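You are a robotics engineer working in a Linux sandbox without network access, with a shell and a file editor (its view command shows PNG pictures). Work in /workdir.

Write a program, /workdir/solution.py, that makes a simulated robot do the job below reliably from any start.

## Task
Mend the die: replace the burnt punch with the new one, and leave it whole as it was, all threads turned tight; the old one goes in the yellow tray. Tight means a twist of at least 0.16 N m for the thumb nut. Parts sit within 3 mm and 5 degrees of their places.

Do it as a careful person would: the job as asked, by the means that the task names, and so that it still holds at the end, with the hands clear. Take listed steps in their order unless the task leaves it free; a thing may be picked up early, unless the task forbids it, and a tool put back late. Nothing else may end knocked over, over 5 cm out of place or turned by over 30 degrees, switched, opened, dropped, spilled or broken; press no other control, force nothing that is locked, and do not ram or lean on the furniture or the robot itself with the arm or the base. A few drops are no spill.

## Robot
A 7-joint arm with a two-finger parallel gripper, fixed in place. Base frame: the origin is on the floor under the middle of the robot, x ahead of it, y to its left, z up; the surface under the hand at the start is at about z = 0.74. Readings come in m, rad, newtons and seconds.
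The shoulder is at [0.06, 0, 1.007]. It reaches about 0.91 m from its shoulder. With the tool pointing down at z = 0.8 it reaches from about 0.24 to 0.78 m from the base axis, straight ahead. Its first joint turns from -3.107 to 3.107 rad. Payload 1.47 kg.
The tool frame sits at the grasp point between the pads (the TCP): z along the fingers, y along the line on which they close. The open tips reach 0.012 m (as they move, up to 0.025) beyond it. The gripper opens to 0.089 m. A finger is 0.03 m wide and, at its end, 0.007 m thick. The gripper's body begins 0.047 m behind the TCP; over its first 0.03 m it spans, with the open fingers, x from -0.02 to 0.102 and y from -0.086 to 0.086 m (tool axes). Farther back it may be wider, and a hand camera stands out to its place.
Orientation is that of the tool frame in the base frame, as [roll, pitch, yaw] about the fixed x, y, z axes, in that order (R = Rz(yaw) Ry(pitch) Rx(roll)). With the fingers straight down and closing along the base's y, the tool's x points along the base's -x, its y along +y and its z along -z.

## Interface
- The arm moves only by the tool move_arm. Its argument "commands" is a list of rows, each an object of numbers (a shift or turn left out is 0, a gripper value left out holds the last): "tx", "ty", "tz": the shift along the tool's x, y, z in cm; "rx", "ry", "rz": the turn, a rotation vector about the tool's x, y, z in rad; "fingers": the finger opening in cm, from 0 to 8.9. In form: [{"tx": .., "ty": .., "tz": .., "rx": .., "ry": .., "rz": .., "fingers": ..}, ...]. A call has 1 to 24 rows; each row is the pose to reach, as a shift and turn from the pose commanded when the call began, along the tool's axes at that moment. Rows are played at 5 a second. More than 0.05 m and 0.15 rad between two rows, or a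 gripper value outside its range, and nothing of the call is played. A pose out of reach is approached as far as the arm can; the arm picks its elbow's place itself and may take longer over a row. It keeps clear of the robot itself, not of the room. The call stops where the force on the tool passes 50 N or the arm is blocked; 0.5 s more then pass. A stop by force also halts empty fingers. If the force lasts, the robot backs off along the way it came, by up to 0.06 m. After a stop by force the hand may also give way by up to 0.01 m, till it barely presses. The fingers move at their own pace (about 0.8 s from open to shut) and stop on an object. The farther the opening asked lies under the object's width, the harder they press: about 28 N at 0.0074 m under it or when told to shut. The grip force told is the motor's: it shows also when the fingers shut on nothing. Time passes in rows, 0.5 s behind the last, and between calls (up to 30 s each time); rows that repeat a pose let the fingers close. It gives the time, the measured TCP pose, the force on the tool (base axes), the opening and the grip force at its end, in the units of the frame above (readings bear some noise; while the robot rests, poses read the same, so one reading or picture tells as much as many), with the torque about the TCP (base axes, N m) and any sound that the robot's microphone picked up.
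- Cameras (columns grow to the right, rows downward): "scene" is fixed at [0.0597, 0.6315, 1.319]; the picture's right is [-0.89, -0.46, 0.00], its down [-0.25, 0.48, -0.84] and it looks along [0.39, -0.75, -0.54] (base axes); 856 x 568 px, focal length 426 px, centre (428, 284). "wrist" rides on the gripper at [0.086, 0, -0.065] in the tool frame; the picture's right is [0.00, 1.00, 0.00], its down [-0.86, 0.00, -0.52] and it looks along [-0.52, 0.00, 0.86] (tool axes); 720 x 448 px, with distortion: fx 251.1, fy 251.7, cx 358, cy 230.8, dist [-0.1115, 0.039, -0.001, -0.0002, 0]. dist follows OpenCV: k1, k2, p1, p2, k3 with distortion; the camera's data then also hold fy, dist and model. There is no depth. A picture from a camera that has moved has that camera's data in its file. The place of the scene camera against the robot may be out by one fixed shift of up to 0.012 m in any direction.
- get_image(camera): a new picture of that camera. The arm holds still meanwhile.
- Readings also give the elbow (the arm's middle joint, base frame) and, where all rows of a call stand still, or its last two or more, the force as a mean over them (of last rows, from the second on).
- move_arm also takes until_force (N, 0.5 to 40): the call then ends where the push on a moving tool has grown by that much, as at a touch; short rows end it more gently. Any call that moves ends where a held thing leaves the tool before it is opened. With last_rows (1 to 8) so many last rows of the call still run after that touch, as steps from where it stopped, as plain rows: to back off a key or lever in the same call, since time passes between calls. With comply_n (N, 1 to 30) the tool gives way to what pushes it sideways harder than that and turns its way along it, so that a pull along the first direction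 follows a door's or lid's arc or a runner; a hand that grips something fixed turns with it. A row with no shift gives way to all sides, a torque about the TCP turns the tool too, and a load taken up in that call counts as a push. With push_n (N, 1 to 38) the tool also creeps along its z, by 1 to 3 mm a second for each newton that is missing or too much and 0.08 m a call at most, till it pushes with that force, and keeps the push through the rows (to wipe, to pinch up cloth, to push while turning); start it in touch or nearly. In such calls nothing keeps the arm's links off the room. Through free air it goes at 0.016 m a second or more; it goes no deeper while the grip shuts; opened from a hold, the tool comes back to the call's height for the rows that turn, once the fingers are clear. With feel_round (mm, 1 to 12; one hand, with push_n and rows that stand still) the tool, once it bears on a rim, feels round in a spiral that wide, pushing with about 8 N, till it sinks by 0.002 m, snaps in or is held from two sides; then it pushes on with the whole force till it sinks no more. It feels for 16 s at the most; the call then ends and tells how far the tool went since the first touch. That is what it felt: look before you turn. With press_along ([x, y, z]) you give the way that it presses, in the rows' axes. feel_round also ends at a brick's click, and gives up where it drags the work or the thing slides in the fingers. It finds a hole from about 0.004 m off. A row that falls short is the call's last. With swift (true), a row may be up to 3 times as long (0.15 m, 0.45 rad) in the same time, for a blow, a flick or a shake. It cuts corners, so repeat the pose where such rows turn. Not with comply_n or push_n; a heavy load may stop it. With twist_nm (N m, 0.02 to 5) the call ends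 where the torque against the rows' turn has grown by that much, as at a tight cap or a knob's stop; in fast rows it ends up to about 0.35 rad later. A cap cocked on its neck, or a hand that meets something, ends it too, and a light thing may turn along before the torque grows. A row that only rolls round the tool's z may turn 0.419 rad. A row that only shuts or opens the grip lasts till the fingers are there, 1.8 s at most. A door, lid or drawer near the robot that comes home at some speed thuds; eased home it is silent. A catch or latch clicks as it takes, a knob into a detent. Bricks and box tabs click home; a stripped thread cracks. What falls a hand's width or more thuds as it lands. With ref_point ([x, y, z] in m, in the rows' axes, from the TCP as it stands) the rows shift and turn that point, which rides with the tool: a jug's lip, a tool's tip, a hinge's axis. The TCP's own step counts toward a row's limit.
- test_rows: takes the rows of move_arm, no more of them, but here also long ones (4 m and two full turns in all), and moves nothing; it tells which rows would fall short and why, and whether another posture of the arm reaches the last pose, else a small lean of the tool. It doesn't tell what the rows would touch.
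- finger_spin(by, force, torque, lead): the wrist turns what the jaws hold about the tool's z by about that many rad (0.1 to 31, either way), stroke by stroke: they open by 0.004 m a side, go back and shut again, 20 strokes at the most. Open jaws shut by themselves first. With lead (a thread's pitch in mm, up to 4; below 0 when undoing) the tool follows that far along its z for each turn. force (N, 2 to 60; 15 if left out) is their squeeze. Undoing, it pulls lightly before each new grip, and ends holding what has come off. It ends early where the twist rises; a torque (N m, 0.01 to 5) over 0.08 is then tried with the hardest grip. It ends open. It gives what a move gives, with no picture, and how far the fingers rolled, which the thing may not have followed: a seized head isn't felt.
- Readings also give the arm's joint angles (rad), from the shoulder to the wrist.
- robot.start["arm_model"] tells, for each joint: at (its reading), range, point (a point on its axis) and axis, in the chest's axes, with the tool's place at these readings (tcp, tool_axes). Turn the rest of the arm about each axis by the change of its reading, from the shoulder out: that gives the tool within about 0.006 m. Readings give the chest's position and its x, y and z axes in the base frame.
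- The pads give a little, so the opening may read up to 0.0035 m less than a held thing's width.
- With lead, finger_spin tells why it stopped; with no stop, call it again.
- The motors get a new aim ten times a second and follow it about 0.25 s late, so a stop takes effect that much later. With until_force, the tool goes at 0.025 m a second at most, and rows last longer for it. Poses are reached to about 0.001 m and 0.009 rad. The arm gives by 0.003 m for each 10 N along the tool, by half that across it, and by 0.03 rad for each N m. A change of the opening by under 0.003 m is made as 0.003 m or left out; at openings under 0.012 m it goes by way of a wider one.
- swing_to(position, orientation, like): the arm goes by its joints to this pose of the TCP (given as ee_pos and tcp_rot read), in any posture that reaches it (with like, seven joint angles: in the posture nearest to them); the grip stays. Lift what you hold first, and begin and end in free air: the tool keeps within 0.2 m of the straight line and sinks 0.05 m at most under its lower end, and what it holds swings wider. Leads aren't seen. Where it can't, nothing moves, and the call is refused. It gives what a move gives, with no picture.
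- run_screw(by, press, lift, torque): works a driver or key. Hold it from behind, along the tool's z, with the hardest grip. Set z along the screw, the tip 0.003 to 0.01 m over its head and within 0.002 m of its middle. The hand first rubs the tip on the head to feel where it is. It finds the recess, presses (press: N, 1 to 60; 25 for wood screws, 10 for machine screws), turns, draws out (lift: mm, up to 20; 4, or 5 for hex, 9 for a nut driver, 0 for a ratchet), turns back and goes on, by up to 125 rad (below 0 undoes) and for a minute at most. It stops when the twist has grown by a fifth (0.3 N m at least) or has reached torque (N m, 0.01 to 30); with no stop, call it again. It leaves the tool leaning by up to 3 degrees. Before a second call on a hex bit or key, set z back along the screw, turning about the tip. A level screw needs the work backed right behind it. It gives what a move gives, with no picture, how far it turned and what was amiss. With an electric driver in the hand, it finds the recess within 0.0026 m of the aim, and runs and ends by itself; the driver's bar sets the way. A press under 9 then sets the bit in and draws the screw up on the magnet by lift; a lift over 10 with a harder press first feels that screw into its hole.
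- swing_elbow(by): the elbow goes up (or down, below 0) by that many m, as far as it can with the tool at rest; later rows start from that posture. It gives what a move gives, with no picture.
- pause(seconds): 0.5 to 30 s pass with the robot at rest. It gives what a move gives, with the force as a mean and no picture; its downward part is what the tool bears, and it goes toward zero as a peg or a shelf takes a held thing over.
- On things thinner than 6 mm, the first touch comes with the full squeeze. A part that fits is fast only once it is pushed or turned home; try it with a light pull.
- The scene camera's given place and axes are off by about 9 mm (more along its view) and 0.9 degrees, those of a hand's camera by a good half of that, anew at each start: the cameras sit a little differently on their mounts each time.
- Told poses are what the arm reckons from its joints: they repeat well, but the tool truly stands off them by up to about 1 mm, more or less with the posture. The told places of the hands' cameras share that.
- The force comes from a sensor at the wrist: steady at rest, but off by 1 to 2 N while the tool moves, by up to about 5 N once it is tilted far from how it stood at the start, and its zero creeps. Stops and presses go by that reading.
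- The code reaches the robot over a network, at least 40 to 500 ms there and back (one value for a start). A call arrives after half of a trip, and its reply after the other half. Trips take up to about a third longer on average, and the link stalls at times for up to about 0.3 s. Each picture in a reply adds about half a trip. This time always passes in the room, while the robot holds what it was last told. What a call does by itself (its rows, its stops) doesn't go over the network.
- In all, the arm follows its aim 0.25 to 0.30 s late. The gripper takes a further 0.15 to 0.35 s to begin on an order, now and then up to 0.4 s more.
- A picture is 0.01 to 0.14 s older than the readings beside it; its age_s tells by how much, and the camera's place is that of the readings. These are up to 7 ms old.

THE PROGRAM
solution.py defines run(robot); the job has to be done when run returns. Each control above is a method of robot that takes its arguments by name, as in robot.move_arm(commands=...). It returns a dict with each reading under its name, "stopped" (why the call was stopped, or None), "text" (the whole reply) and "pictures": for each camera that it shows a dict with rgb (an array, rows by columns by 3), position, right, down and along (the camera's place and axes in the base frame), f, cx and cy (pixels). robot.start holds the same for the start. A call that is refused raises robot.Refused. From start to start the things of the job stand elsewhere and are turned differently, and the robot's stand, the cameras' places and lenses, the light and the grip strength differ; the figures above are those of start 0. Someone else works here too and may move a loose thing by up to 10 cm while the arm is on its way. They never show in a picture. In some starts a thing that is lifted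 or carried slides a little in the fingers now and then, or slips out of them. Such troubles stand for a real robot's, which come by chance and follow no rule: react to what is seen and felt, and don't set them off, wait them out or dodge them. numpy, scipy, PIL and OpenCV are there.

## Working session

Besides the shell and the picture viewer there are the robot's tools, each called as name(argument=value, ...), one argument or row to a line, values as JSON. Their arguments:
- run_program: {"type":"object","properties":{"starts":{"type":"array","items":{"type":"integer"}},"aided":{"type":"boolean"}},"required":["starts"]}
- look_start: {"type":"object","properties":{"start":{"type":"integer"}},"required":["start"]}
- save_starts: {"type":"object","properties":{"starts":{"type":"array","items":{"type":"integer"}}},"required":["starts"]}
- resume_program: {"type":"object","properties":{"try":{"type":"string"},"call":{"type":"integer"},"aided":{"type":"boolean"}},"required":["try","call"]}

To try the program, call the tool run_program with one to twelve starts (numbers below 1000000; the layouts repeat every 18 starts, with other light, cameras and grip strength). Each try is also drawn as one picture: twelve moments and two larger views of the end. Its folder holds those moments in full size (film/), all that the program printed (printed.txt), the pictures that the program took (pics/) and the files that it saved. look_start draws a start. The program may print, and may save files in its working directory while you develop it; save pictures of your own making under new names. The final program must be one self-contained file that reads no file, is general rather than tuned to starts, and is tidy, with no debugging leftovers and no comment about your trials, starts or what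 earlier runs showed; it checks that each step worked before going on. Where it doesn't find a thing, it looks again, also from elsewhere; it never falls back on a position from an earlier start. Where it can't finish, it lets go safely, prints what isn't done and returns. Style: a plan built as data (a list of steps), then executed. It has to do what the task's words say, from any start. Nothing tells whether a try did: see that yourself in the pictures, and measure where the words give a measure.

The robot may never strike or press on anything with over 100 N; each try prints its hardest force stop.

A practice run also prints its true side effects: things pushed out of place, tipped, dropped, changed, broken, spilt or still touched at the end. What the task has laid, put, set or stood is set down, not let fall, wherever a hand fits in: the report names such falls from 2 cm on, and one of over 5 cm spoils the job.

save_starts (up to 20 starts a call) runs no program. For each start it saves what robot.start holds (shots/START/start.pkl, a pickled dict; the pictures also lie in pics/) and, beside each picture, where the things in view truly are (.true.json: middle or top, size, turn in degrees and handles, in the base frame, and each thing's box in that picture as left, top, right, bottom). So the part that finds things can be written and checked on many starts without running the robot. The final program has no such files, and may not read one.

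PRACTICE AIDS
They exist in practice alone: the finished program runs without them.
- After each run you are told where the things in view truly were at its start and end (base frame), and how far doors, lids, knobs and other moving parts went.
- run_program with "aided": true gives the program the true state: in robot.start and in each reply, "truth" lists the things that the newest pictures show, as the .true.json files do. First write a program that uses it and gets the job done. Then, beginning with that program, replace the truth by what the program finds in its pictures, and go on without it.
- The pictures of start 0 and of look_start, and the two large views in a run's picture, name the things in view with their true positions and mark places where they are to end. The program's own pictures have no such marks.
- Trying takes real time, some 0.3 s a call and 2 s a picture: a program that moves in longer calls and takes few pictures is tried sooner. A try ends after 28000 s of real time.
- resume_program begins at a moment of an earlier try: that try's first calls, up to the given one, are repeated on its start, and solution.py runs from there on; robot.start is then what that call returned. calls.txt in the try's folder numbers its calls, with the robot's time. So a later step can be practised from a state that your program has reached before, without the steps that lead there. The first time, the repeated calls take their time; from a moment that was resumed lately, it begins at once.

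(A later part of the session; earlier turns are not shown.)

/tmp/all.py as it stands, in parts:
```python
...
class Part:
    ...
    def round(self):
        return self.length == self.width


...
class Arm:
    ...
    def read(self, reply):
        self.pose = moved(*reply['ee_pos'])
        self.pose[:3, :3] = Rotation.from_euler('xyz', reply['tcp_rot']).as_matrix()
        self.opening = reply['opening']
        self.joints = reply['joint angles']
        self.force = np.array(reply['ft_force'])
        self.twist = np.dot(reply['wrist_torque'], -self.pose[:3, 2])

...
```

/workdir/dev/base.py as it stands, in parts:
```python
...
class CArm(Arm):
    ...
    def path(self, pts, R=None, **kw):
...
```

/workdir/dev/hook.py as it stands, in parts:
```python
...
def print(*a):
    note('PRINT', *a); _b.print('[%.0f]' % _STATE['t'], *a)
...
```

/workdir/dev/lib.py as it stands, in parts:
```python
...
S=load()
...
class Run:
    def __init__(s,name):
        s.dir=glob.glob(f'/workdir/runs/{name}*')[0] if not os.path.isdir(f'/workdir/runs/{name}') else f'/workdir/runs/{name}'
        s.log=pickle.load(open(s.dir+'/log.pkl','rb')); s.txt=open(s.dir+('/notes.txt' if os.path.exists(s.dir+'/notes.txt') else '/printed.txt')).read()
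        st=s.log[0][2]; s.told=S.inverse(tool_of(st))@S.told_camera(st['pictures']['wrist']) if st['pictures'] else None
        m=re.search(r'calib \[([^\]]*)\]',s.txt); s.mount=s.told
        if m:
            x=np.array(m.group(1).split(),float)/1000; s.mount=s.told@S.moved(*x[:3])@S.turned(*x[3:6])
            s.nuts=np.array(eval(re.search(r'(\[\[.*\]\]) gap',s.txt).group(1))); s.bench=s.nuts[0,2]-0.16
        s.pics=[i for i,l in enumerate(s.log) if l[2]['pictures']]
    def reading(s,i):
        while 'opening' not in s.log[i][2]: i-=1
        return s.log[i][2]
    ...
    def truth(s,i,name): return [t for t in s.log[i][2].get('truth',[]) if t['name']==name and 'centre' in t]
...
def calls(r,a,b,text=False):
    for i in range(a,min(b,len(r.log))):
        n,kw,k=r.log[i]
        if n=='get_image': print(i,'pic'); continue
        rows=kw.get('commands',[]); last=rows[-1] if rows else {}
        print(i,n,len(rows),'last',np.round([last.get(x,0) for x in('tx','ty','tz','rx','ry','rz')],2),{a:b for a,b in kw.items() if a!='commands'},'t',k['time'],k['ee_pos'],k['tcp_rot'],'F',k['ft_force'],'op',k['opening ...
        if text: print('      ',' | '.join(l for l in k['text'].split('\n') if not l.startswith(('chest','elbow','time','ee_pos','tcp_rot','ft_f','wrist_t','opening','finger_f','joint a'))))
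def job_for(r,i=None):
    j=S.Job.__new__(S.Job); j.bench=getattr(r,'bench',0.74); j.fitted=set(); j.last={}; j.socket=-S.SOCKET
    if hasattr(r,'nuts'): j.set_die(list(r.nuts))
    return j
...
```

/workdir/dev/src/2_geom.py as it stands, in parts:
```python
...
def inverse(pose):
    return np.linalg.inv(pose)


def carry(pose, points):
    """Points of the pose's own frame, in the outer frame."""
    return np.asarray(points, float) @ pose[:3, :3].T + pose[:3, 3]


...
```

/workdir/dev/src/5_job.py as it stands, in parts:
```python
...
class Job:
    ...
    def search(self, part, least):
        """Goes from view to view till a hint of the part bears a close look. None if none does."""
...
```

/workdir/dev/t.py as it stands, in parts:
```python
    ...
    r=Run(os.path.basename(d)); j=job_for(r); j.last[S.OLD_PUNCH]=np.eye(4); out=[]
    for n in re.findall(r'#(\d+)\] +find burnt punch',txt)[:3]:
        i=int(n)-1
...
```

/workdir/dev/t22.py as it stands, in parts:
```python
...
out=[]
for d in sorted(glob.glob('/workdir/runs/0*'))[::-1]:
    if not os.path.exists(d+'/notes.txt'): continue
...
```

run_program(
  starts=[16,1,7,11,12,15],
  aided=true,
)

```text
start 16: the program ran to its end; ended at 868 s after 373 calls; force stops 0; side effects: die top was dropped, not set down; worn punch was dropped, not set down; new punch was dropped, not set down; picture: runs/032_start16/film.png
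truly, at the start (base frame, m): flange pilot middle [0.601, -0.332, 0.775], turned -135.0 degrees; punch plate middle [0.601, -0.332, 0.832], turned -135.0 degrees; black backing bar middle [0.601, -0.332, 0.862], turned -135.0 degrees; blue top plate middle [0.601, -0.332, 0.874], turned -135.0 degrees; silver punch middle [0.634, -0.3, 0.828], turned -135.0 degrees; die anvil middle [0.634, -0.3, 0.771], turned -135.0 degrees; die spring middle [0.663, -0.27, 0.797], turned -135.0 degrees; die anvil middle [0.568, -0.365, 0.771], turned -135.0 degrees; die spring middle [0.539, -0.395, 0.797], turned -135.0 degrees; thumb nut middle [0.663, -0.27, 0.891], turned -135.0 degrees; thumb nut middle [0.539, -0.395, 0.891], turned -135.0 degrees; burnt punch middle [0.568, -0.365, 0.828], turned -135.0 degrees; yellow tray top [0.748, -0.127, 0.744], turned -130.0 degrees; tape measure middle [0.304, -0.346, 0.773], turned -136.0 degrees; green solenoid valve middle [0.258, -0.576, 0.765], turned -133.0 degrees
truly, at the end (base frame, m): flange pilot middle [0.601, -0.332, 0.775], turned -135.0 degrees; punch plate middle [0.601, -0.332, 0.832], turned -135.0 degrees; black backing bar middle [0.502, -0.234, 0.745], turned -135.0 degrees; blue top plate middle [0.438, -0.17, 0.747], turned -135.0 degrees; silver punch middle [0.633, -0.299, 0.828], turned -135.0 degrees; new punch middle [0.625, -0.355, 0.78], turned -25.0 degrees; die anvil middle [0.634, -0.3, 0.771], turned -135.0 degrees; die spring middle [0.663, -0.27, 0.797], turned -135.0 degrees; die anvil middle [0.568, -0.365, 0.771], turned -135.0 degrees; die spring middle [0.539, -0.395, 0.797], turned -135.0 degrees; thumb nut middle [0.609, -0.099, 0.749], turned 81.0 degrees; thumb nut middle [0.658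, -0.036, 0.749], turned 93.0 degrees; burnt punch middle [0.736, -0.125, 0.754], turned -108.0 degrees; yellow tray top [0.748, -0.127, 0.744], turned -130.0 degrees; tape measure middle [0.304, -0.346, 0.773], turned -136.0 degrees; yellow tray middle [0.748, -0.127, 0.757], turned -130.0 degrees
[360] take off the top plate: the top plate slipped out of the fingers
[484] put the burnt punch in the tray: the burnt punch slipped out of the fingers
[586] put the new punch in: the new punch slipped out of the fingers
[625] put the new punch in: the fingers met something on their way down
[655] put the new punch in: the fingers did not close on the new punch
[689] put the new punch in: the fingers did not close on the new punch
[706] put the new punch in: the new punch lies where the hand cannot get at it
[750] put the new punch in: the fingers did not close on the new punch
[827] put the new punch in: the fingers did not close on the new punch
[864] put the new punch in: the fingers did not close on the new punch
[864] Not done: put the new punch in; put the backing bar back; put the top plate back; start the left thumb nut; turn the left thumb nut tight; start the right thumb nut; turn the right thumb nut tight; see that the burnt punch is still in the tray.

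start 1: the program ran to its end; ended at 1349 s after 517 calls; force stops 0; side effects: worn punch was dropped, not set down; picture: runs/032_start1/film.png
truly, at the start (base frame, m): flange pilot middle [0.71, 0.04, 0.775], turned -90.0 degrees; punch plate middle [0.71, 0.04, 0.832], turned -90.0 degrees; black backing bar middle [0.71, 0.04, 0.862], turned -90.0 degrees; blue top plate middle [0.71, 0.04, 0.874], turned -90.0 degrees; silver punch middle [0.71, 0.086, 0.828], turned -90.0 degrees; new punch middle [0.783, -0.155, 0.769], turned -48.0 degrees; die anvil middle [0.71, 0.086, 0.771], turned -90.0 degrees; die spring middle [0.71, 0.128, 0.797], turned -90.0 degrees; die anvil middle [0.71, -0.006, 0.771], turned -90.0 degrees; die spring middle [0.71, -0.048, 0.797], turned -90.0 degrees; thumb nut middle [0.71, 0.128, 0.891], turned -90.0 degrees; thumb nut middle [0.71, -0.048, 0.891], turned -90.0 degrees; burnt punch middle [0.71, -0.006, 0.828], turned -90.0 degrees; yellow tray top [0.645, 0.259, 0.744], turned -66.0 degrees; tape measure middle [0.51, -0.18, 0.773], turned -91.0 degrees; yellow tray middle [0.645, 0.259, 0.757], turned -66.0 degrees
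truly, at the end (base frame, m): flange pilot middle [0.71, 0.04, 0.775], turned -90.0 degrees; punch plate middle [0.71, 0.04, 0.832], turned -90.0 degrees; black backing bar middle [0.71, 0.04, 0.862], turned -90.0 degrees; blue top plate middle [0.711, 0.04, 0.874], turned -90.0 degrees; silver punch middle [0.71, 0.086, 0.828], turned -90.0 degrees; new punch middle [0.711, -0.006, 0.828], turned -62.0 degrees; die anvil middle [0.71, 0.086, 0.771], turned -90.0 degrees; die spring middle [0.71, 0.128, 0.797], turned -90.0 degrees; die anvil middle [0.71, -0.006, 0.771], turned -90.0 degrees; die spring middle [0.71, -0.048, 0.797], turned -90.0 degrees; thumb nut middle [0.71, 0.128, 0.891], turned -109.0 degrees; thumb nut middle [0.71, -0.048, 0.891], turned -16.0 degrees; burnt punch middle [0.679, 0.238, 0.754], turned -61.0 degrees; yellow tray top [0.649, 0.275, 0.744], turned -67.0 degrees; yellow tray middle [0.649, 0.275, 0.757], turned -67.0 degrees
[224] take off the right thumb nut: the right thumb nut slipped out of the fingers
[580] put the burnt punch in the tray: the burnt punch slipped out of the fingers
[628] put the new punch in: the new punch slipped out of the fingers
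[812] put the top plate back: the top plate slipped out of the fingers
[1132] start the right thumb nut: the right thumb nut slipped out of the fingers
[1346] The die is mended.

start 7: the program ran to its end; ended at 1200 s after 538 calls; force stops 0; side effects: worn punch was dropped, not set down; picture: runs/032_start7/film.png
truly, at the start (base frame, m): flange pilot middle [0.66, 0.14, 0.775], turned -90.0 degrees; punch plate middle [0.66, 0.14, 0.832], turned -90.0 degrees; black backing bar middle [0.66, 0.14, 0.862], turned -90.0 degrees; blue top plate middle [0.66, 0.14, 0.874], turned -90.0 degrees; silver punch middle [0.66, 0.186, 0.828], turned -90.0 degrees; new punch middle [0.549, -0.085, 0.769], turned 109.0 degrees; die anvil middle [0.66, 0.186, 0.771], turned -90.0 degrees; die spring middle [0.66, 0.228, 0.797], turned -90.0 degrees; die anvil middle [0.66, 0.094, 0.771], turned -90.0 degrees; die spring middle [0.66, 0.052, 0.797], turned -90.0 degrees; thumb nut middle [0.66, 0.228, 0.891], turned -90.0 degrees; thumb nut middle [0.66, 0.052, 0.891], turned -90.0 degrees; burnt punch middle [0.66, 0.094, 0.828], turned -90.0 degrees; yellow tray top [0.691, 0.388, 0.744], turned -92.0 degrees
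truly, at the end (base frame, m): flange pilot middle [0.66, 0.14, 0.775], turned -90.0 degrees; punch plate middle [0.66, 0.14, 0.832], turned -90.0 degrees; black backing bar middle [0.66, 0.141, 0.862], turned -90.0 degrees; blue top plate middle [0.66, 0.141, 0.874], turned -90.0 degrees; silver punch middle [0.66, 0.186, 0.828], turned -90.0 degrees; new punch middle [0.66, 0.094, 0.828], turned 120.0 degrees; die anvil middle [0.66, 0.186, 0.771], turned -90.0 degrees; die spring middle [0.66, 0.228, 0.797], turned -90.0 degrees; die anvil middle [0.66, 0.094, 0.771], turned -90.0 degrees; die spring middle [0.66, 0.052, 0.797], turned -90.0 degrees; thumb nut middle [0.66, 0.228, 0.891], turned -8.0 degrees; thumb nut middle [0.66, 0.052, 0.891], turned 59.0 degrees; burnt punch middle [0.682, 0.389, 0.773], turned -115.0 degrees; yellow tray top [0.691, 0.388, 0.744], turned -92.0 degrees; yellow tray middle [0.691, 0.388, 0.757], turned -92.0 degrees; leaflet middle [0.884, 0.111, 0.873], turned -86.0 degrees
[297] take off the left thumb nut: the left thumb nut slipped out of the fingers
[342] take off the top plate: the top plate slipped out of the fingers
[454] take off the backing bar: the backing bar slipped out of the fingers
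[531] put the burnt punch in the tray: the burnt punch slipped out of the fingers
[577] put the new punch in: the new punch slipped out of the fingers
[802] start the left thumb nut: the left thumb nut slipped out of the fingers
[1019] start the right thumb nut: the right thumb nut slipped out of the fingers
[1197] The die is mended.

start 11: the program ran to its end; ended at 1414 s after 599 calls; force stops 0; side effects: none; picture: runs/032_start11/film.png
truly, at the start (base frame, m): flange pilot middle [0.61, 0.24, 0.775], turned -90.0 degrees; punch plate middle [0.61, 0.24, 0.832], turned -90.0 degrees; black backing bar middle [0.61, 0.24, 0.862], turned -90.0 degrees; blue top plate middle [0.61, 0.24, 0.874], turned -90.0 degrees; silver punch middle [0.61, 0.286, 0.828], turned -90.0 degrees; die anvil middle [0.61, 0.286, 0.771], turned -90.0 degrees; die spring middle [0.61, 0.328, 0.797], turned -90.0 degrees; die anvil middle [0.61, 0.194, 0.771], turned -90.0 degrees; die spring middle [0.61, 0.152, 0.797], turned -90.0 degrees; thumb nut middle [0.61, 0.328, 0.891], turned -90.0 degrees; thumb nut middle [0.61, 0.152, 0.891], turned -90.0 degrees; burnt punch middle [0.61, 0.194, 0.828], turned -90.0 degrees; yellow tray top [0.62, 0.464, 0.744], turned -99.0 degrees
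truly, at the end (base frame, m): punch plate middle [0.61, 0.24, 0.832], turned -90.0 degrees; black backing bar middle [0.611, 0.241, 0.862], turned -90.0 degrees; blue top plate middle [0.61, 0.241, 0.874], turned -90.0 degrees; die spring middle [0.61, 0.328, 0.797], turned -90.0 degrees; thumb nut middle [0.61, 0.328, 0.891], turned -171.0 degrees; thumb nut middle [0.61, 0.152, 0.891], turned -91.0 degrees; burnt punch middle [0.608, 0.466, 0.773], turned -97.0 degrees; yellow tray top [0.62, 0.464, 0.744], turned -99.0 degrees; yellow tray middle [0.62, 0.464, 0.757], turned -99.0 degrees; leaflet middle [0.815, 0.144, 0.873], turned -80.0 degrees
[194] take off the right thumb nut: the right thumb nut slipped out of the fingers
[404] take off the backing bar: the backing bar slipped out of the fingers
[485] put the burnt punch in the tray: the burnt punch slipped out of the fingers
[600] put the new punch in: the new punch slipped out of the fingers
[706] put the backing bar back: the backing bar slipped out of the fingers
[799] put the top plate back: the top plate slipped out of the fingers
[911] start the left thumb nut: the left thumb nut slipped out of the fingers
[1216] start the right thumb nut: the right thumb nut is not where it was
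[1411] The die is mended.

start 12: the program ran to its end; ended at 1350 s after 539 calls; force stops 0; side effects: none; picture: runs/032_start12/film.png
truly, at the start (base frame, m): flange pilot middle [0.61, 0.09, 0.775], turned -90.0 degrees; punch plate middle [0.61, 0.09, 0.832], turned -90.0 degrees; black backing bar middle [0.61, 0.09, 0.862], turned -90.0 degrees; blue top plate middle [0.61, 0.09, 0.874], turned -90.0 degrees; silver punch middle [0.61, 0.136, 0.828], turned -90.0 degrees; new punch middle [0.482, 0.154, 0.769], turned 135.0 degrees; die anvil middle [0.61, 0.136, 0.771], turned -90.0 degrees; die spring middle [0.61, 0.178, 0.797], turned -90.0 degrees; die anvil middle [0.61, 0.044, 0.771], turned -90.0 degrees; die spring middle [0.61, 0.002, 0.797], turned -90.0 degrees; thumb nut middle [0.61, 0.178, 0.891], turned -90.0 degrees; thumb nut middle [0.61, 0.002, 0.891], turned -90.0 degrees; burnt punch middle [0.61, 0.044, 0.828], turned -90.0 degrees; yellow tray top [0.543, 0.329, 0.744], turned -86.0 degrees; yellow tray middle [0.543, 0.329, 0.757], turned -86.0 degrees
truly, at the end (base frame, m): flange pilot middle [0.61, 0.09, 0.775], turned -90.0 degrees; punch plate middle [0.61, 0.09, 0.832], turned -90.0 degrees; black backing bar middle [0.611, 0.09, 0.862], turned -90.0 degrees; blue top plate middle [0.61, 0.09, 0.874], turned -90.0 degrees; silver punch middle [0.61, 0.136, 0.828], turned -90.0 degrees; new punch middle [0.611, 0.044, 0.828], turned -73.0 degrees; die anvil middle [0.61, 0.136, 0.771], turned -90.0 degrees; die spring middle [0.61, 0.178, 0.797], turned -90.0 degrees; die anvil middle [0.61, 0.044, 0.771], turned -90.0 degrees; die spring middle [0.61, 0.002, 0.797], turned -90.0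 degrees; thumb nut middle [0.61, 0.178, 0.891], turned -20.0 degrees; thumb nut middle [0.61, 0.002, 0.891], turned -4.0 degrees; burnt punch middle [0.543, 0.329, 0.773], turned -54.0 degrees; yellow tray top [0.543, 0.329, 0.744], turned -86.0 degrees; yellow tray middle [0.543, 0.329, 0.757], turned -86.0 degrees
[223] take off the right thumb nut: the right thumb nut slipped out of the fingers
[493] put the burnt punch in the tray: the burnt punch slipped out of the fingers
[612] put the new punch in: the new punch slipped out of the fingers
[841] put the backing bar back: the backing bar slipped out of the fingers
[1347] The die is mended.

start 15: the program ran to its end; ended at 838 s after 376 calls; force stops 0; side effects: worn punch was dropped, not set down; picture: runs/032_start15/film.png
truly, at the start (base frame, m): flange pilot middle [0.636, -0.368, 0.775], turned -135.0 degrees; punch plate middle [0.636, -0.368, 0.832], turned -135.0 degrees; black backing bar middle [0.636, -0.368, 0.862], turned -135.0 degrees; blue top plate middle [0.636, -0.368, 0.874], turned -135.0 degrees; silver punch middle [0.669, -0.335, 0.828], turned -135.0 degrees; new punch middle [0.423, -0.492, 0.769], turned 71.0 degrees; die anvil middle [0.669, -0.335, 0.771], turned -135.0 degrees; die spring middle [0.699, -0.306, 0.797], turned -135.0 degrees; die anvil middle [0.604, -0.4, 0.771], turned -135.0 degrees; die spring middle [0.574, -0.43, 0.797], turned -135.0 degrees; thumb nut middle [0.699, -0.306, 0.891], turned -135.0 degrees; thumb nut middle [0.574, -0.43, 0.891], turned -135.0 degrees; burnt punch middle [0.604, -0.4, 0.828], turned -135.0 degrees; yellow tray top [0.745, -0.148, 0.744], turned -159.0 degrees; tape measure middle [0.339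, -0.382, 0.773], turned -136.0 degrees
truly, at the end (base frame, m): flange pilot middle [0.636, -0.368, 0.775], turned -135.0 degrees; punch plate middle [0.636, -0.368, 0.832], turned -135.0 degrees; black backing bar middle [0.538, -0.269, 0.745], turned -135.0 degrees; blue top plate middle [0.474, -0.206, 0.747], turned -135.0 degrees; silver punch middle [0.669, -0.335, 0.828], turned -135.0 degrees; new punch middle [0.423, -0.492, 0.769], turned 71.0 degrees; die anvil middle [0.669, -0.335, 0.771], turned -135.0 degrees; die spring middle [0.699, -0.306, 0.797], turned -135.0 degrees; die anvil middle [0.604, -0.4, 0.771], turned -135.0 degrees; die spring middle [0.574, -0.43, 0.797], turned -135.0 degrees; thumb nut middle [0.602, -0.099, 0.749], turned 73.0 degrees; thumb nut middle [0.679, -0.043, 0.749], turned 159.0 degrees; burnt punch middle [0.765, -0.359, 0.75], turned 119.0 degrees; yellow tray top [0.75, -0.136, 0.744], turned -156.0 degrees; leaflet middle [0.7, -0.563, 0.873], turned -141.0 degrees; yellow tray middle [0.75, -0.136, 0.757], turned -156.0 degrees
[196] take off the right thumb nut: the right thumb nut slipped out of the fingers
[467] take off the left thumb nut: the left thumb nut slipped out of the fingers
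[551] take off the backing bar: the backing bar slipped out of the fingers
[635] put the burnt punch in the tray: the burnt punch slipped out of the fingers
[715] put the burnt punch in the tray: the burnt punch lies where the hand cannot get at it
[732] put the burnt punch in the tray: the burnt punch lies where the hand cannot get at it
[752] put the burnt punch in the tray: the burnt punch lies where the hand cannot get at it
[773] put the burnt punch in the tray: the burnt punch lies where the hand cannot get at it
[794] put the burnt punch in the tray: the burnt punch lies where the hand cannot get at it
[815] put the burnt punch in the tray: the burnt punch lies where the hand cannot get at it
[836] put the burnt punch in the tray: the burnt punch lies where the hand cannot get at it
[836] Not done: put the burnt punch in the tray; put the new punch in; put the backing bar back; put the top plate back; start the left thumb nut; turn the left thumb nut tight; start the right thumb nut; turn the right thumb nut tight; see that the burnt punch is still in the tray.
```

```bash
cd /workdir/dev; cat > t23.py <<'E'
from lib import *
import re
rows=[]
for d in sorted(glob.glob('/workdir/runs/0*')):
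    f=d+'/notes.txt' if os.path.exists(d+'/notes.txt') else d+'/printed.txt'
    if not os.path.exists(d+'/log.pkl') or (len(sys.argv)>1 and os.path.basename(d)<sys.argv[1]): continue
    L=open(f).read().split('\n')
    hits=[(i,l) for i,l in enumerate(L) if 'punch slipped' in l]
    if not hits: continue
    r=Run(os.path.basename(d))
    if not hasattr(r,'nuts'): continue
    j=job_for(r); D=S.inverse(j.die)
    for i,l in hits:
        m=re.search(r'#(\d+)\]',l)
        if not m: continue
        n=int(m.group(1))-1; delib=any('DROPPED' in x for x in L[max(0,i-3):i]); name='burnt punch' if 'the burnt punch slipped' in l else 'new punch'
        k=r.reading(n); p=S.carry(D,k['ee_pos']); seen=None
        for q in range(n+1,min(n+40,len(r.log))):
            ts=r.truth(q,name) if r.log[q][0]=='get_image' else []
            if ts: seen=(np.round(S.carry(D,ts[0]['centre']),3).tolist(),ts[0].get('tilt')); break
        nxt=[x for x in L[i:] if '==' in x or 'Not done' in x]
        t=lambda s:int(re.match(r'\[ *(\d+)',s).group(1))
        rows.append('%s %s %s %s -> %s %s'%(os.path.basename(d).replace('_start','/'),'D' if delib else 'N',name[:3],np.round(p,2),seen,('FAIL' if 'Not done' in nxt[0] else '%ds'%(t(nxt[0])-t(l))) if nxt else '?'))
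print('\n'.join(rows))
E
python t23.py 018
```

```text
019/0 D new [-0.07 -0.    0.25] -> ([-0.102, -0.018, 0.128], 0) FAIL
019/3 D new [-0.21  0.12  0.08] -> ([-0.208, 0.121, 0.029], 0) 55s
019/6 D bur [-0.04  0.    0.25] -> ([-0.045, -0.0, 0.087], 0) 57s
019/6 D new [-0.07  0.04  0.25] -> ([-0.072, 0.1, 0.013], 74) FAIL
019/8 D new [-0.07 -0.13  0.08] -> ([-0.04, -0.118, 0.01], 84) FAIL
024/1 D bur [0.21 0.06 0.25] -> ([0.232, 0.033, 0.014], 84) 5s
024/1 D new [-0.04  0.    0.18] -> ([-0.045, -0.001, 0.088], 0) 221s
024/12 D bur [-0.05 -0.    0.25] -> ([-0.046, -0.0, 0.088], 0) 6s
024/12 D new [-0.02  0.03  0.25] -> ([0.008, 0.079, 0.01], 84) FAIL
024/13 D bur [0.13 0.01 0.25] -> ([0.212, 0.089, 0.011], 84) 107s
024/13 D new [-0.05 -0.    0.21] -> ([-0.045, -0.001, 0.089], 0) 55s
024/17 D bur [0.24 0.06 0.12] -> ([0.242, 0.057, 0.033], 0) 7s
024/17 D new [-0.04 -0.    0.18] -> ([-0.046, -0.0, 0.088], 0) 220s
024/5 D bur [0.03 0.01 0.25] -> ([-0.022, 0.004, 0.127], 0) 67s
024/5 D new [-0.12 -0.05  0.25] -> ([-0.056, -0.119, 0.009], 84) FAIL
024/7 D bur [ 0.25 -0.02  0.12] -> ([0.25, -0.019, 0.033], 0) 6s
024/7 D new [-0.05 -0.    0.25] -> ([-0.018, -0.0, 0.108], 83) FAIL
025/10 D bur [0.26 0.02 0.15] -> ([0.261, 0.018, 0.033], 0) 6s
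025/10 D new [-0.18 -0.05  0.25] -> ([-0.254, -0.097, 0.01], 84) 282s
025/10 N new [-0.05  0.1   0.25] -> ([-0.239, 0.166, 0.01], 84) 148s
025/12 D bur [-0.05  0.    0.25] -> ([-0.045, -0.0, 0.088], 0) 68s
025/12 D new [-0.02  0.03  0.25] -> ([0.003, 0.117, 0.016], 68) 151s
025/14 D bur [-0.05  0.    0.25] -> ([-0.046, 0.0, 0.087], 0) 62s
025/14 D new [-0.05  0.    0.18] -> ([-0.046, 0.0, 0.087], 0) 55s
025/3 D new [-0.21  0.12  0.25] -> ([-0.261, 0.106, 0.01], 84) 99s
025/5 D bur [0.03 0.01 0.25] -> ([-0.04, 0.127, 0.017], 105) FAIL
025/7 D bur [ 0.25 -0.02  0.12] -> ([0.248, -0.019, 0.033], 0) 5s
025/7 D new [-0.05  0.    0.25] -> ([-0.018, -0.0, 0.108], 83) 97s
026/4 N new [-0.2   0.12  0.25] -> ([-0.165, 0.116, 0.011], 84) 99s
027/1 D bur [-0.05 -0.    0.15] -> ([-0.046, 0.0, 0.088], 0) 73s
027/1 D new [-0.19 -0.07  0.08] -> ([-0.194, -0.073, 0.029], 0) 65s
027/16 D bur [-0.05 -0.    0.25] -> ([-0.047, -0.0, 0.088], 0) 61s
027/4 D bur [-0.04  0.    0.16] -> None 62s
027/4 D new [-0.2   0.12  0.25] -> None 284s
027/6 D bur [-0.04 -0.    0.25] -> ([-0.018, 0.001, 0.108], 83) 56s
027/6 D new [-0.09  0.09  0.08] -> ([-0.095, 0.089, 0.029], 0) 69s
029/42 N new [-0.1   0.09  0.25] -> None 109s
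030/13 N new [-0.21 -0.01  0.24] -> ([-0.164, 0.005, 0.011], 84) 158s
031/10 D bur [0.26 0.02 0.25] -> ([0.305, 0.013, 0.014], 84) 4s
031/10 D new [-0.15 -0.04  0.25] -> ([-0.158, -0.068, 0.01], 84) 247s
031/10 N new [-0.17  0.14  0.14] -> ([-0.174, 0.156, 0.01], 84) 115s
031/14 D bur [0.28 0.02 0.15] -> ([0.28, 0.014, 0.032], 0) 5s
031/14 D new [-0.18 -0.04  0.25] -> ([-0.156, -0.07, 0.009], 84) 228s
031/16 D bur [0.08 0.02 0.25] -> ([0.151, 0.079, 0.01], 84) FAIL
031/3 D bur [0.03 0.02 0.25] -> None 57s
031/3 D new [-0.05 -0.    0.2 ] -> None 57s
031/6 D bur [-0.04  0.    0.25] -> ([-0.046, 0.001, 0.088], 0) 58s
031/6 D new [-0.05  0.    0.25] -> ([-0.05, 0.009, 0.128], 0) 60s
031/8 D bur [ 0.25 -0.01  0.12] -> ([0.248, -0.014, 0.033], 0) 7s
031/8 D new [-0.07 -0.13  0.25] -> ([-0.105, -0.142, 0.01], 84) 173s
032/1 D bur [0.22 0.06 0.25] -> ([0.198, 0.031, 0.014], 84) 5s
032/1 D new [-0.09 -0.02  0.25] -> ([-0.168, -0.028, 0.029], 0) 66s
032/11 D bur [-0.05 -0.    0.25] -> ([-0.046, 0.001, 0.088], 0) 68s
032/11 D new [-0.05 -0.    0.18] -> ([-0.045, 0.001, 0.088], 0) 60s
032/12 D bur [-0.05 -0.    0.25] -> ([-0.046, -0.0, 0.088], 0) 72s
032/12 D new [-0.04  0.01  0.25] -> ([-0.019, 0.084, 0.01], 84) 182s
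032/15 D bur [0.19 0.07 0.25] -> ([0.097, -0.085, 0.01], 84) FAIL
032/16 D bur [0.12 0.02 0.25] -> ([0.042, 0.12, 0.016], 102) 64s
032/16 D new [-0.04 -0.03  0.25] -> ([0.001, -0.033, 0.04], 84) FAIL
032/7 D bur [ 0.25 -0.02  0.16] -> ([0.248, -0.022, 0.033], 0) 6s
032/7 D new [-0.05 -0.    0.18] -> ([-0.047, -0.0, 0.088], 0) 57s
```

```bash
cd /workdir; ls; ls dev dev/src; wc -l dev/src/*.py; cat dev/build.sh
```

```text
__pycache__
dev
pics
runs
shots
solution.py
start0
v
dev:
base.py
build.sh
col.py
drop.py
e1.py
e2.py
e3.py
e4.py
e5.py
e6.py
e7.py
e8.py
e9.py
ed.py
hook.py
kin.py
lay.py
lib.py
mont.py
old
planA.py
planB.py
src
t.py
t1.py
t10.py
t11.py
t12.py
t13.py
t14.py
t15.py
t16.py
t17.py
t18.py
t19.py
t2.py
t20.py
t21.py
t22.py
t23.py
t3.py
t4.py
t5.py
t6.py
t7.py
t8.py
t9.py

dev/src:
1_head.py
2_geom.py
3_arm.py
4_vision.py
5_job.py
   92 dev/src/1_head.py
  146 dev/src/2_geom.py
  109 dev/src/3_arm.py
  262 dev/src/4_vision.py
  721 dev/src/5_job.py
 1330 total
#!/bin/bash
# build.sh [extra line] [drop|-] [plan file]
cd /workdir; cat dev/src/*.py > solution.py; [ -n "$1" ] && echo "$1" >> solution.py; [ -n "$3" ] && cat dev/$3 >> solution.py; cat dev/hook.py >> solution.py; [ "$2" = drop ] && cat dev/drop.py >> solution.py; python -m py_compile solution.py && wc -l solution.py
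```

```bash
cd /workdir; cat dev/src/1_head.py dev/src/2*.py
```

```text
"""Mend the clinch die: its burnt punch goes into the yellow tray and the new one takes its place.

The job is the list PLAN at the end of this file. Things are found with the hand camera, which is
first calibrated on the die's two thumb nuts. A step that fails is begun again from what is then
seen. Lengths are in m, angles in rad, forces in N.
"""
from dataclasses import dataclass, replace

import cv2
import numpy as np
from scipy.optimize import least_squares
from scipy.spatial.transform import Rotation


# ---------------------------------------------------------------- the things and the robot

@dataclass(frozen=True)
class Part:
    """A loose thing. Its frame stands at the middle of its foot, x along its length, z up."""
    name: str
    colour: str
    length: float
    width: float
    height: float
    grip: float = 0.0       # height of the TCP over its foot when it is taken
    seat: float = 0.0       # height of its foot over the bench when it is in the die
    along: float = 0.0      # its place along the die
    holes: tuple = ()       # (x, radius) of each hole in the top face
    chamfer: float = 0.0
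    shank: float = 0.0      # length of a punch's shank
    sharp: bool = True      # whether its outline shows well enough to be measured
    hub: float = 0.0        # height of a hub that stands on the top face
    ahead: float = 0.0      # x of the pads' middle when it is taken
    heel: tuple = ()        # if it has to be tipped up: x and z of its next foot, and the turn about y

    @property
    def round(self):
        return self.length == self.width


POST = 0.088                # from the die's middle to each guide post with its stud
SOCKET = 0.046              # from the die's middle to each punch
HEAD = 0.018                # height of a punch's head and of a nut
SHANK_RADIUS = 0.006
POST_HOLES = ((-POST, 0.0085), (POST, 0.0085))
NUT = Part('thumb nut', 'gold', 0.032, 0.032, HEAD, 0.027, 0.142, holes=((0.0, 0.004),), chamfer=0.0009)
RIGHT_NUT = replace(NUT, name='right thumb nut', along=-POST)
LEFT_NUT = replace(NUT, name='left thumb nut', along=POST)
PLATE = Part('top plate', 'blue', 0.216, 0.048, 0.014, 0.0245, 0.127, holes=POST_HOLES)
BAR = Part('backing bar', 'black', 0.216, 0.032, 0.010, 0.0265, 0.117, holes=POST_HOLES)
NEW_PUNCH = Part('new punch', 'gold', 0.022, 0.022, 0.058, 0.068, 0.059, chamfer=0.0008, shank=0.040)
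OLD_PUNCH = replace(NEW_PUNCH, name='burnt punch', colour='brown', sharp=False)
TRAY = Part('yellow tray', 'yellow', 0.140, 0.100, 0.035)
TRAY_FLOOR = 0.004

# The shapes of parts that have fallen over. On their sides they have the hub or shank toward -x.
NUT_ON_FACE = replace(NUT, height=0.014, hub=0.004, ahead=0.006, heel=(-0.016, 0.007, np.pi / 2))
NUT_ON_RIM = Part('thumb nut', 'gold', 0.014, 0.032, 0.016, 0.0265, sharp=False, ahead=0.009,
                  heel=(-0.011, 0.016, np.pi / 2))
LYING_PUNCH = Part('new punch', 'gold', HEAD, 0.022, 0.011, 0.0265, shank=0.040, sharp=False,
                   heel=(-0.049, 0.006, np.radians(83)))
ON_ITS_SIDE = {RIGHT_NUT: NUT_ON_RIM, LEFT_NUT: NUT_ON_RIM, NEW_PUNCH: LYING_PUNCH,
               OLD_PUNCH: replace(LYING_PUNCH, name='burnt punch', colour='brown', heel=())}

PUNCH_PLATE_TOP, STUD_TOP, DIE_TOP = 0.099, 0.1495, 0.160       # over the bench
THREAD_LEAD = 0.00125 / (2 * np.pi)                             # m per rad
TIGHT = 0.28                                                    # N m; 0.16 is asked for
# Where each part is laid aside if there is room, in the die's frame; none is carried over another.
BERTHS = {PLATE: (0, 0.23), BAR: (0, 0.145), RIGHT_NUT: (0.25, 0.17), LEFT_NUT: (0.17, 0.16),
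          NEW_PUNCH: (-0.17, 0.14), OLD_PUNCH: (0.24, 0.14)}
LANE, LANE_DIP = 0.16, 0.10     # round parts go this far in front of the die, and this much lower than over it

BENCH = 0.74                # roughly; the true height is felt
SHOULDER = np.array([0.06, 0.0, 1.007])
WRIST_BACK, WRIST_ASIDE = 0.2469, 0.076     # the wrist's joint, seen from the TCP
SPAN = 0.640                # shoulder to wrist, with the elbow not quite straight
MAX_ROLL = 2.65             # of the last joint, either way
CAMERA_OUT = 0.086          # along the tool's x
FINGER_TIP, FINGER_HALF = 0.025, 0.015
PAD_DEPTH = 0.018           # from the TCP to where the pads bear on a part
SURE, LIKELY = 0.6, 0.47    # shares of a part's outline that a picture has to bear out
ATTEMPTS = 8


class Trouble(Exception):
    """A step has not worked."""


class Lost(Trouble):
    """A part was not found, from whichever side it was looked for."""


# ---------------------------------------------------------------- poses (4 x 4 matrices)

def moved(x=0.0, y=0.0, z=0.0):
    pose = np.eye(4)
    pose[:3, 3] = x, y, z
    return pose


def turned(x=0.0, y=0.0, z=0.0):
    pose = np.eye(4)
    pose[:3, :3] = cv2.Rodrigues(np.array([x, y, z], float))[0]
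    return pose


def rotvec(pose):
    return Rotation.from_matrix(pose[:3, :3]).as_rotvec()


def inverse(pose):
    return np.linalg.inv(pose)


def carry(pose, points):
    """Points of the pose's own frame, in the outer frame."""
    return np.asarray(points, float) @ pose[:3, :3].T + pose[:3, 3]


def place_of(pose):
    return pose[:3, 3].copy()


def upright(place, yaw=0.0):
    return moved(*place) @ turned(z=yaw)


def pointing_down(place, yaw, pitch=0.0):
    """A tool pose. A positive pitch swings the fingers toward the camera's side."""
    return upright(place, yaw) @ turned(x=np.pi) @ turned(y=pitch)


def leaned(pose, lean):
    """The pose, turned about its own origin by a rotation vector in base axes."""
    result = turned(*lean) @ pose
    result[:3, 3] = pose[:3, 3]
    return result


def at_height(pose, z):
    return moved(z=z - pose[2, 3]) @ pose


def heading(pose):
    return np.arctan2(pose[1, 0], pose[0, 0])


def distance(a, b):
    """Between two poses, seen from above."""
    return np.linalg.norm(a[:2, 3] - b[:2, 3])


def wrap(angle):
    return (angle + np.pi) % (2 * np.pi) - np.pi


def bearing(place):
    """The direction in which a place lies from the shoulder."""
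    return np.arctan2(place[1] - SHOULDER[1], place[0] - SHOULDER[0])


def radius(place):
    return np.hypot(place[..., 0] - SHOULDER[0], place[..., 1] - SHOULDER[1])


def yaw_and_lean(tool):
    """Splits a tool pose into a yaw and a lean from straight down."""
    axis = np.cross([0, 0, -1], tool[:3, 2])
    size = np.linalg.norm(axis)
    lean = axis * np.arctan2(size, -tool[2, 2]) / max(size, 1e-9)
    return heading(leaned(tool, -lean)), lean


def tilt(tool):
    return np.linalg.norm(yaw_and_lean(tool)[1])


def roll_of(tool):
    """The angle of the last joint at a tool pose."""
    return wrap(bearing(tool[:3, 3]) - yaw_and_lean(tool)[0])


def span(tool):
    """How far the arm has to stretch for a tool pose."""
    axis = tool[:3, 2]
    wrist = tool[:3, 3] - WRIST_BACK * axis - SHOULDER
    along = wrist @ axis
    return np.hypot(along, np.linalg.norm(wrist - along * axis) - WRIST_ASIDE)


def within_reach(tool):
    """The tool pose, leaning outward as far as the arm needs it."""
    way = bearing(tool[:3, 3])
    for _ in range(200):
        if span(tool) <= SPAN:
            return tool
        tool = leaned(tool, 0.004 * np.array([np.sin(way), -np.cos(way), 0]))
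    raise Trouble('a place is out of reach')


def finger_tip(opening):
    """How far the tips stand out beyond the TCP; the fingers swing on links."""
    return np.sqrt(0.055 ** 2 - (opening / 2 - 0.009) ** 2) - 0.030


def grasp(part, pitch=0.0):
    """The tool's pose on a part, in the part's frame; a pitch does not bring the tips lower."""
    tool = pointing_down((part.ahead, 0, part.grip - PAD_DEPTH), 0.0, pitch) @ moved(z=-PAD_DEPTH)
    tips = tool[2, 3] - FINGER_TIP * np.cos(pitch) - FINGER_HALF * abs(np.sin(pitch))
    return moved(z=max(0.0, part.grip - FINGER_TIP - 0.001 - tips)) @ tool


def between_pads(shape, pose):
    """A part's pose in the tool's frame once the pads have squared it up: x, z and pitch remain."""
    pitch = np.arctan2(-pose[0, 2], -pose[2, 2])
    ends_swapped = pose[1, 1] > 0 and not shape.round
    return moved(x=pose[0, 3], z=pose[2, 3]) @ turned(y=pitch) @ turned(x=np.pi) @ turned(z=np.pi * ends_swapped)


def spun(pose, count):
    """The pose in so many turns about its own z."""
    return [pose @ turned(z=2 * np.pi * k / count) for k in range(count)]


def hand_points(opening):
    """Points on the outside of the hand, in the tool's frame, and the gap that each should keep."""
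    half = 0.06 + 0.3 * opening
    points = [(x, y, -0.047) for x in np.linspace(-0.02, 0.102, 9) for y in np.linspace(-half, half, 11)]
    points += [(0.11, y, -0.075) for y in (-0.04, 0, 0.04)]
    points += [(0.045 * np.cos(a), 0.06 * np.sin(a), z)
               for a in np.arange(12) * np.pi / 6 for z in (-0.077, -0.12, -0.17)]
    for z, thickness in ((finger_tip(opening), 0.008), (0.0, 0.014), (-0.015, 0.025), (-0.03, 0.04)):
        points += [(x, side * (opening / 2 + y), z)
                   for x in (-FINGER_HALF, 0, FINGER_HALF) for side in (-1, 1) for y in (0, thickness)]
    points = np.array(points)
    return points, np.interp(-points[:, 2], (-0.02, 0.047), (0.0, 0.014))
```

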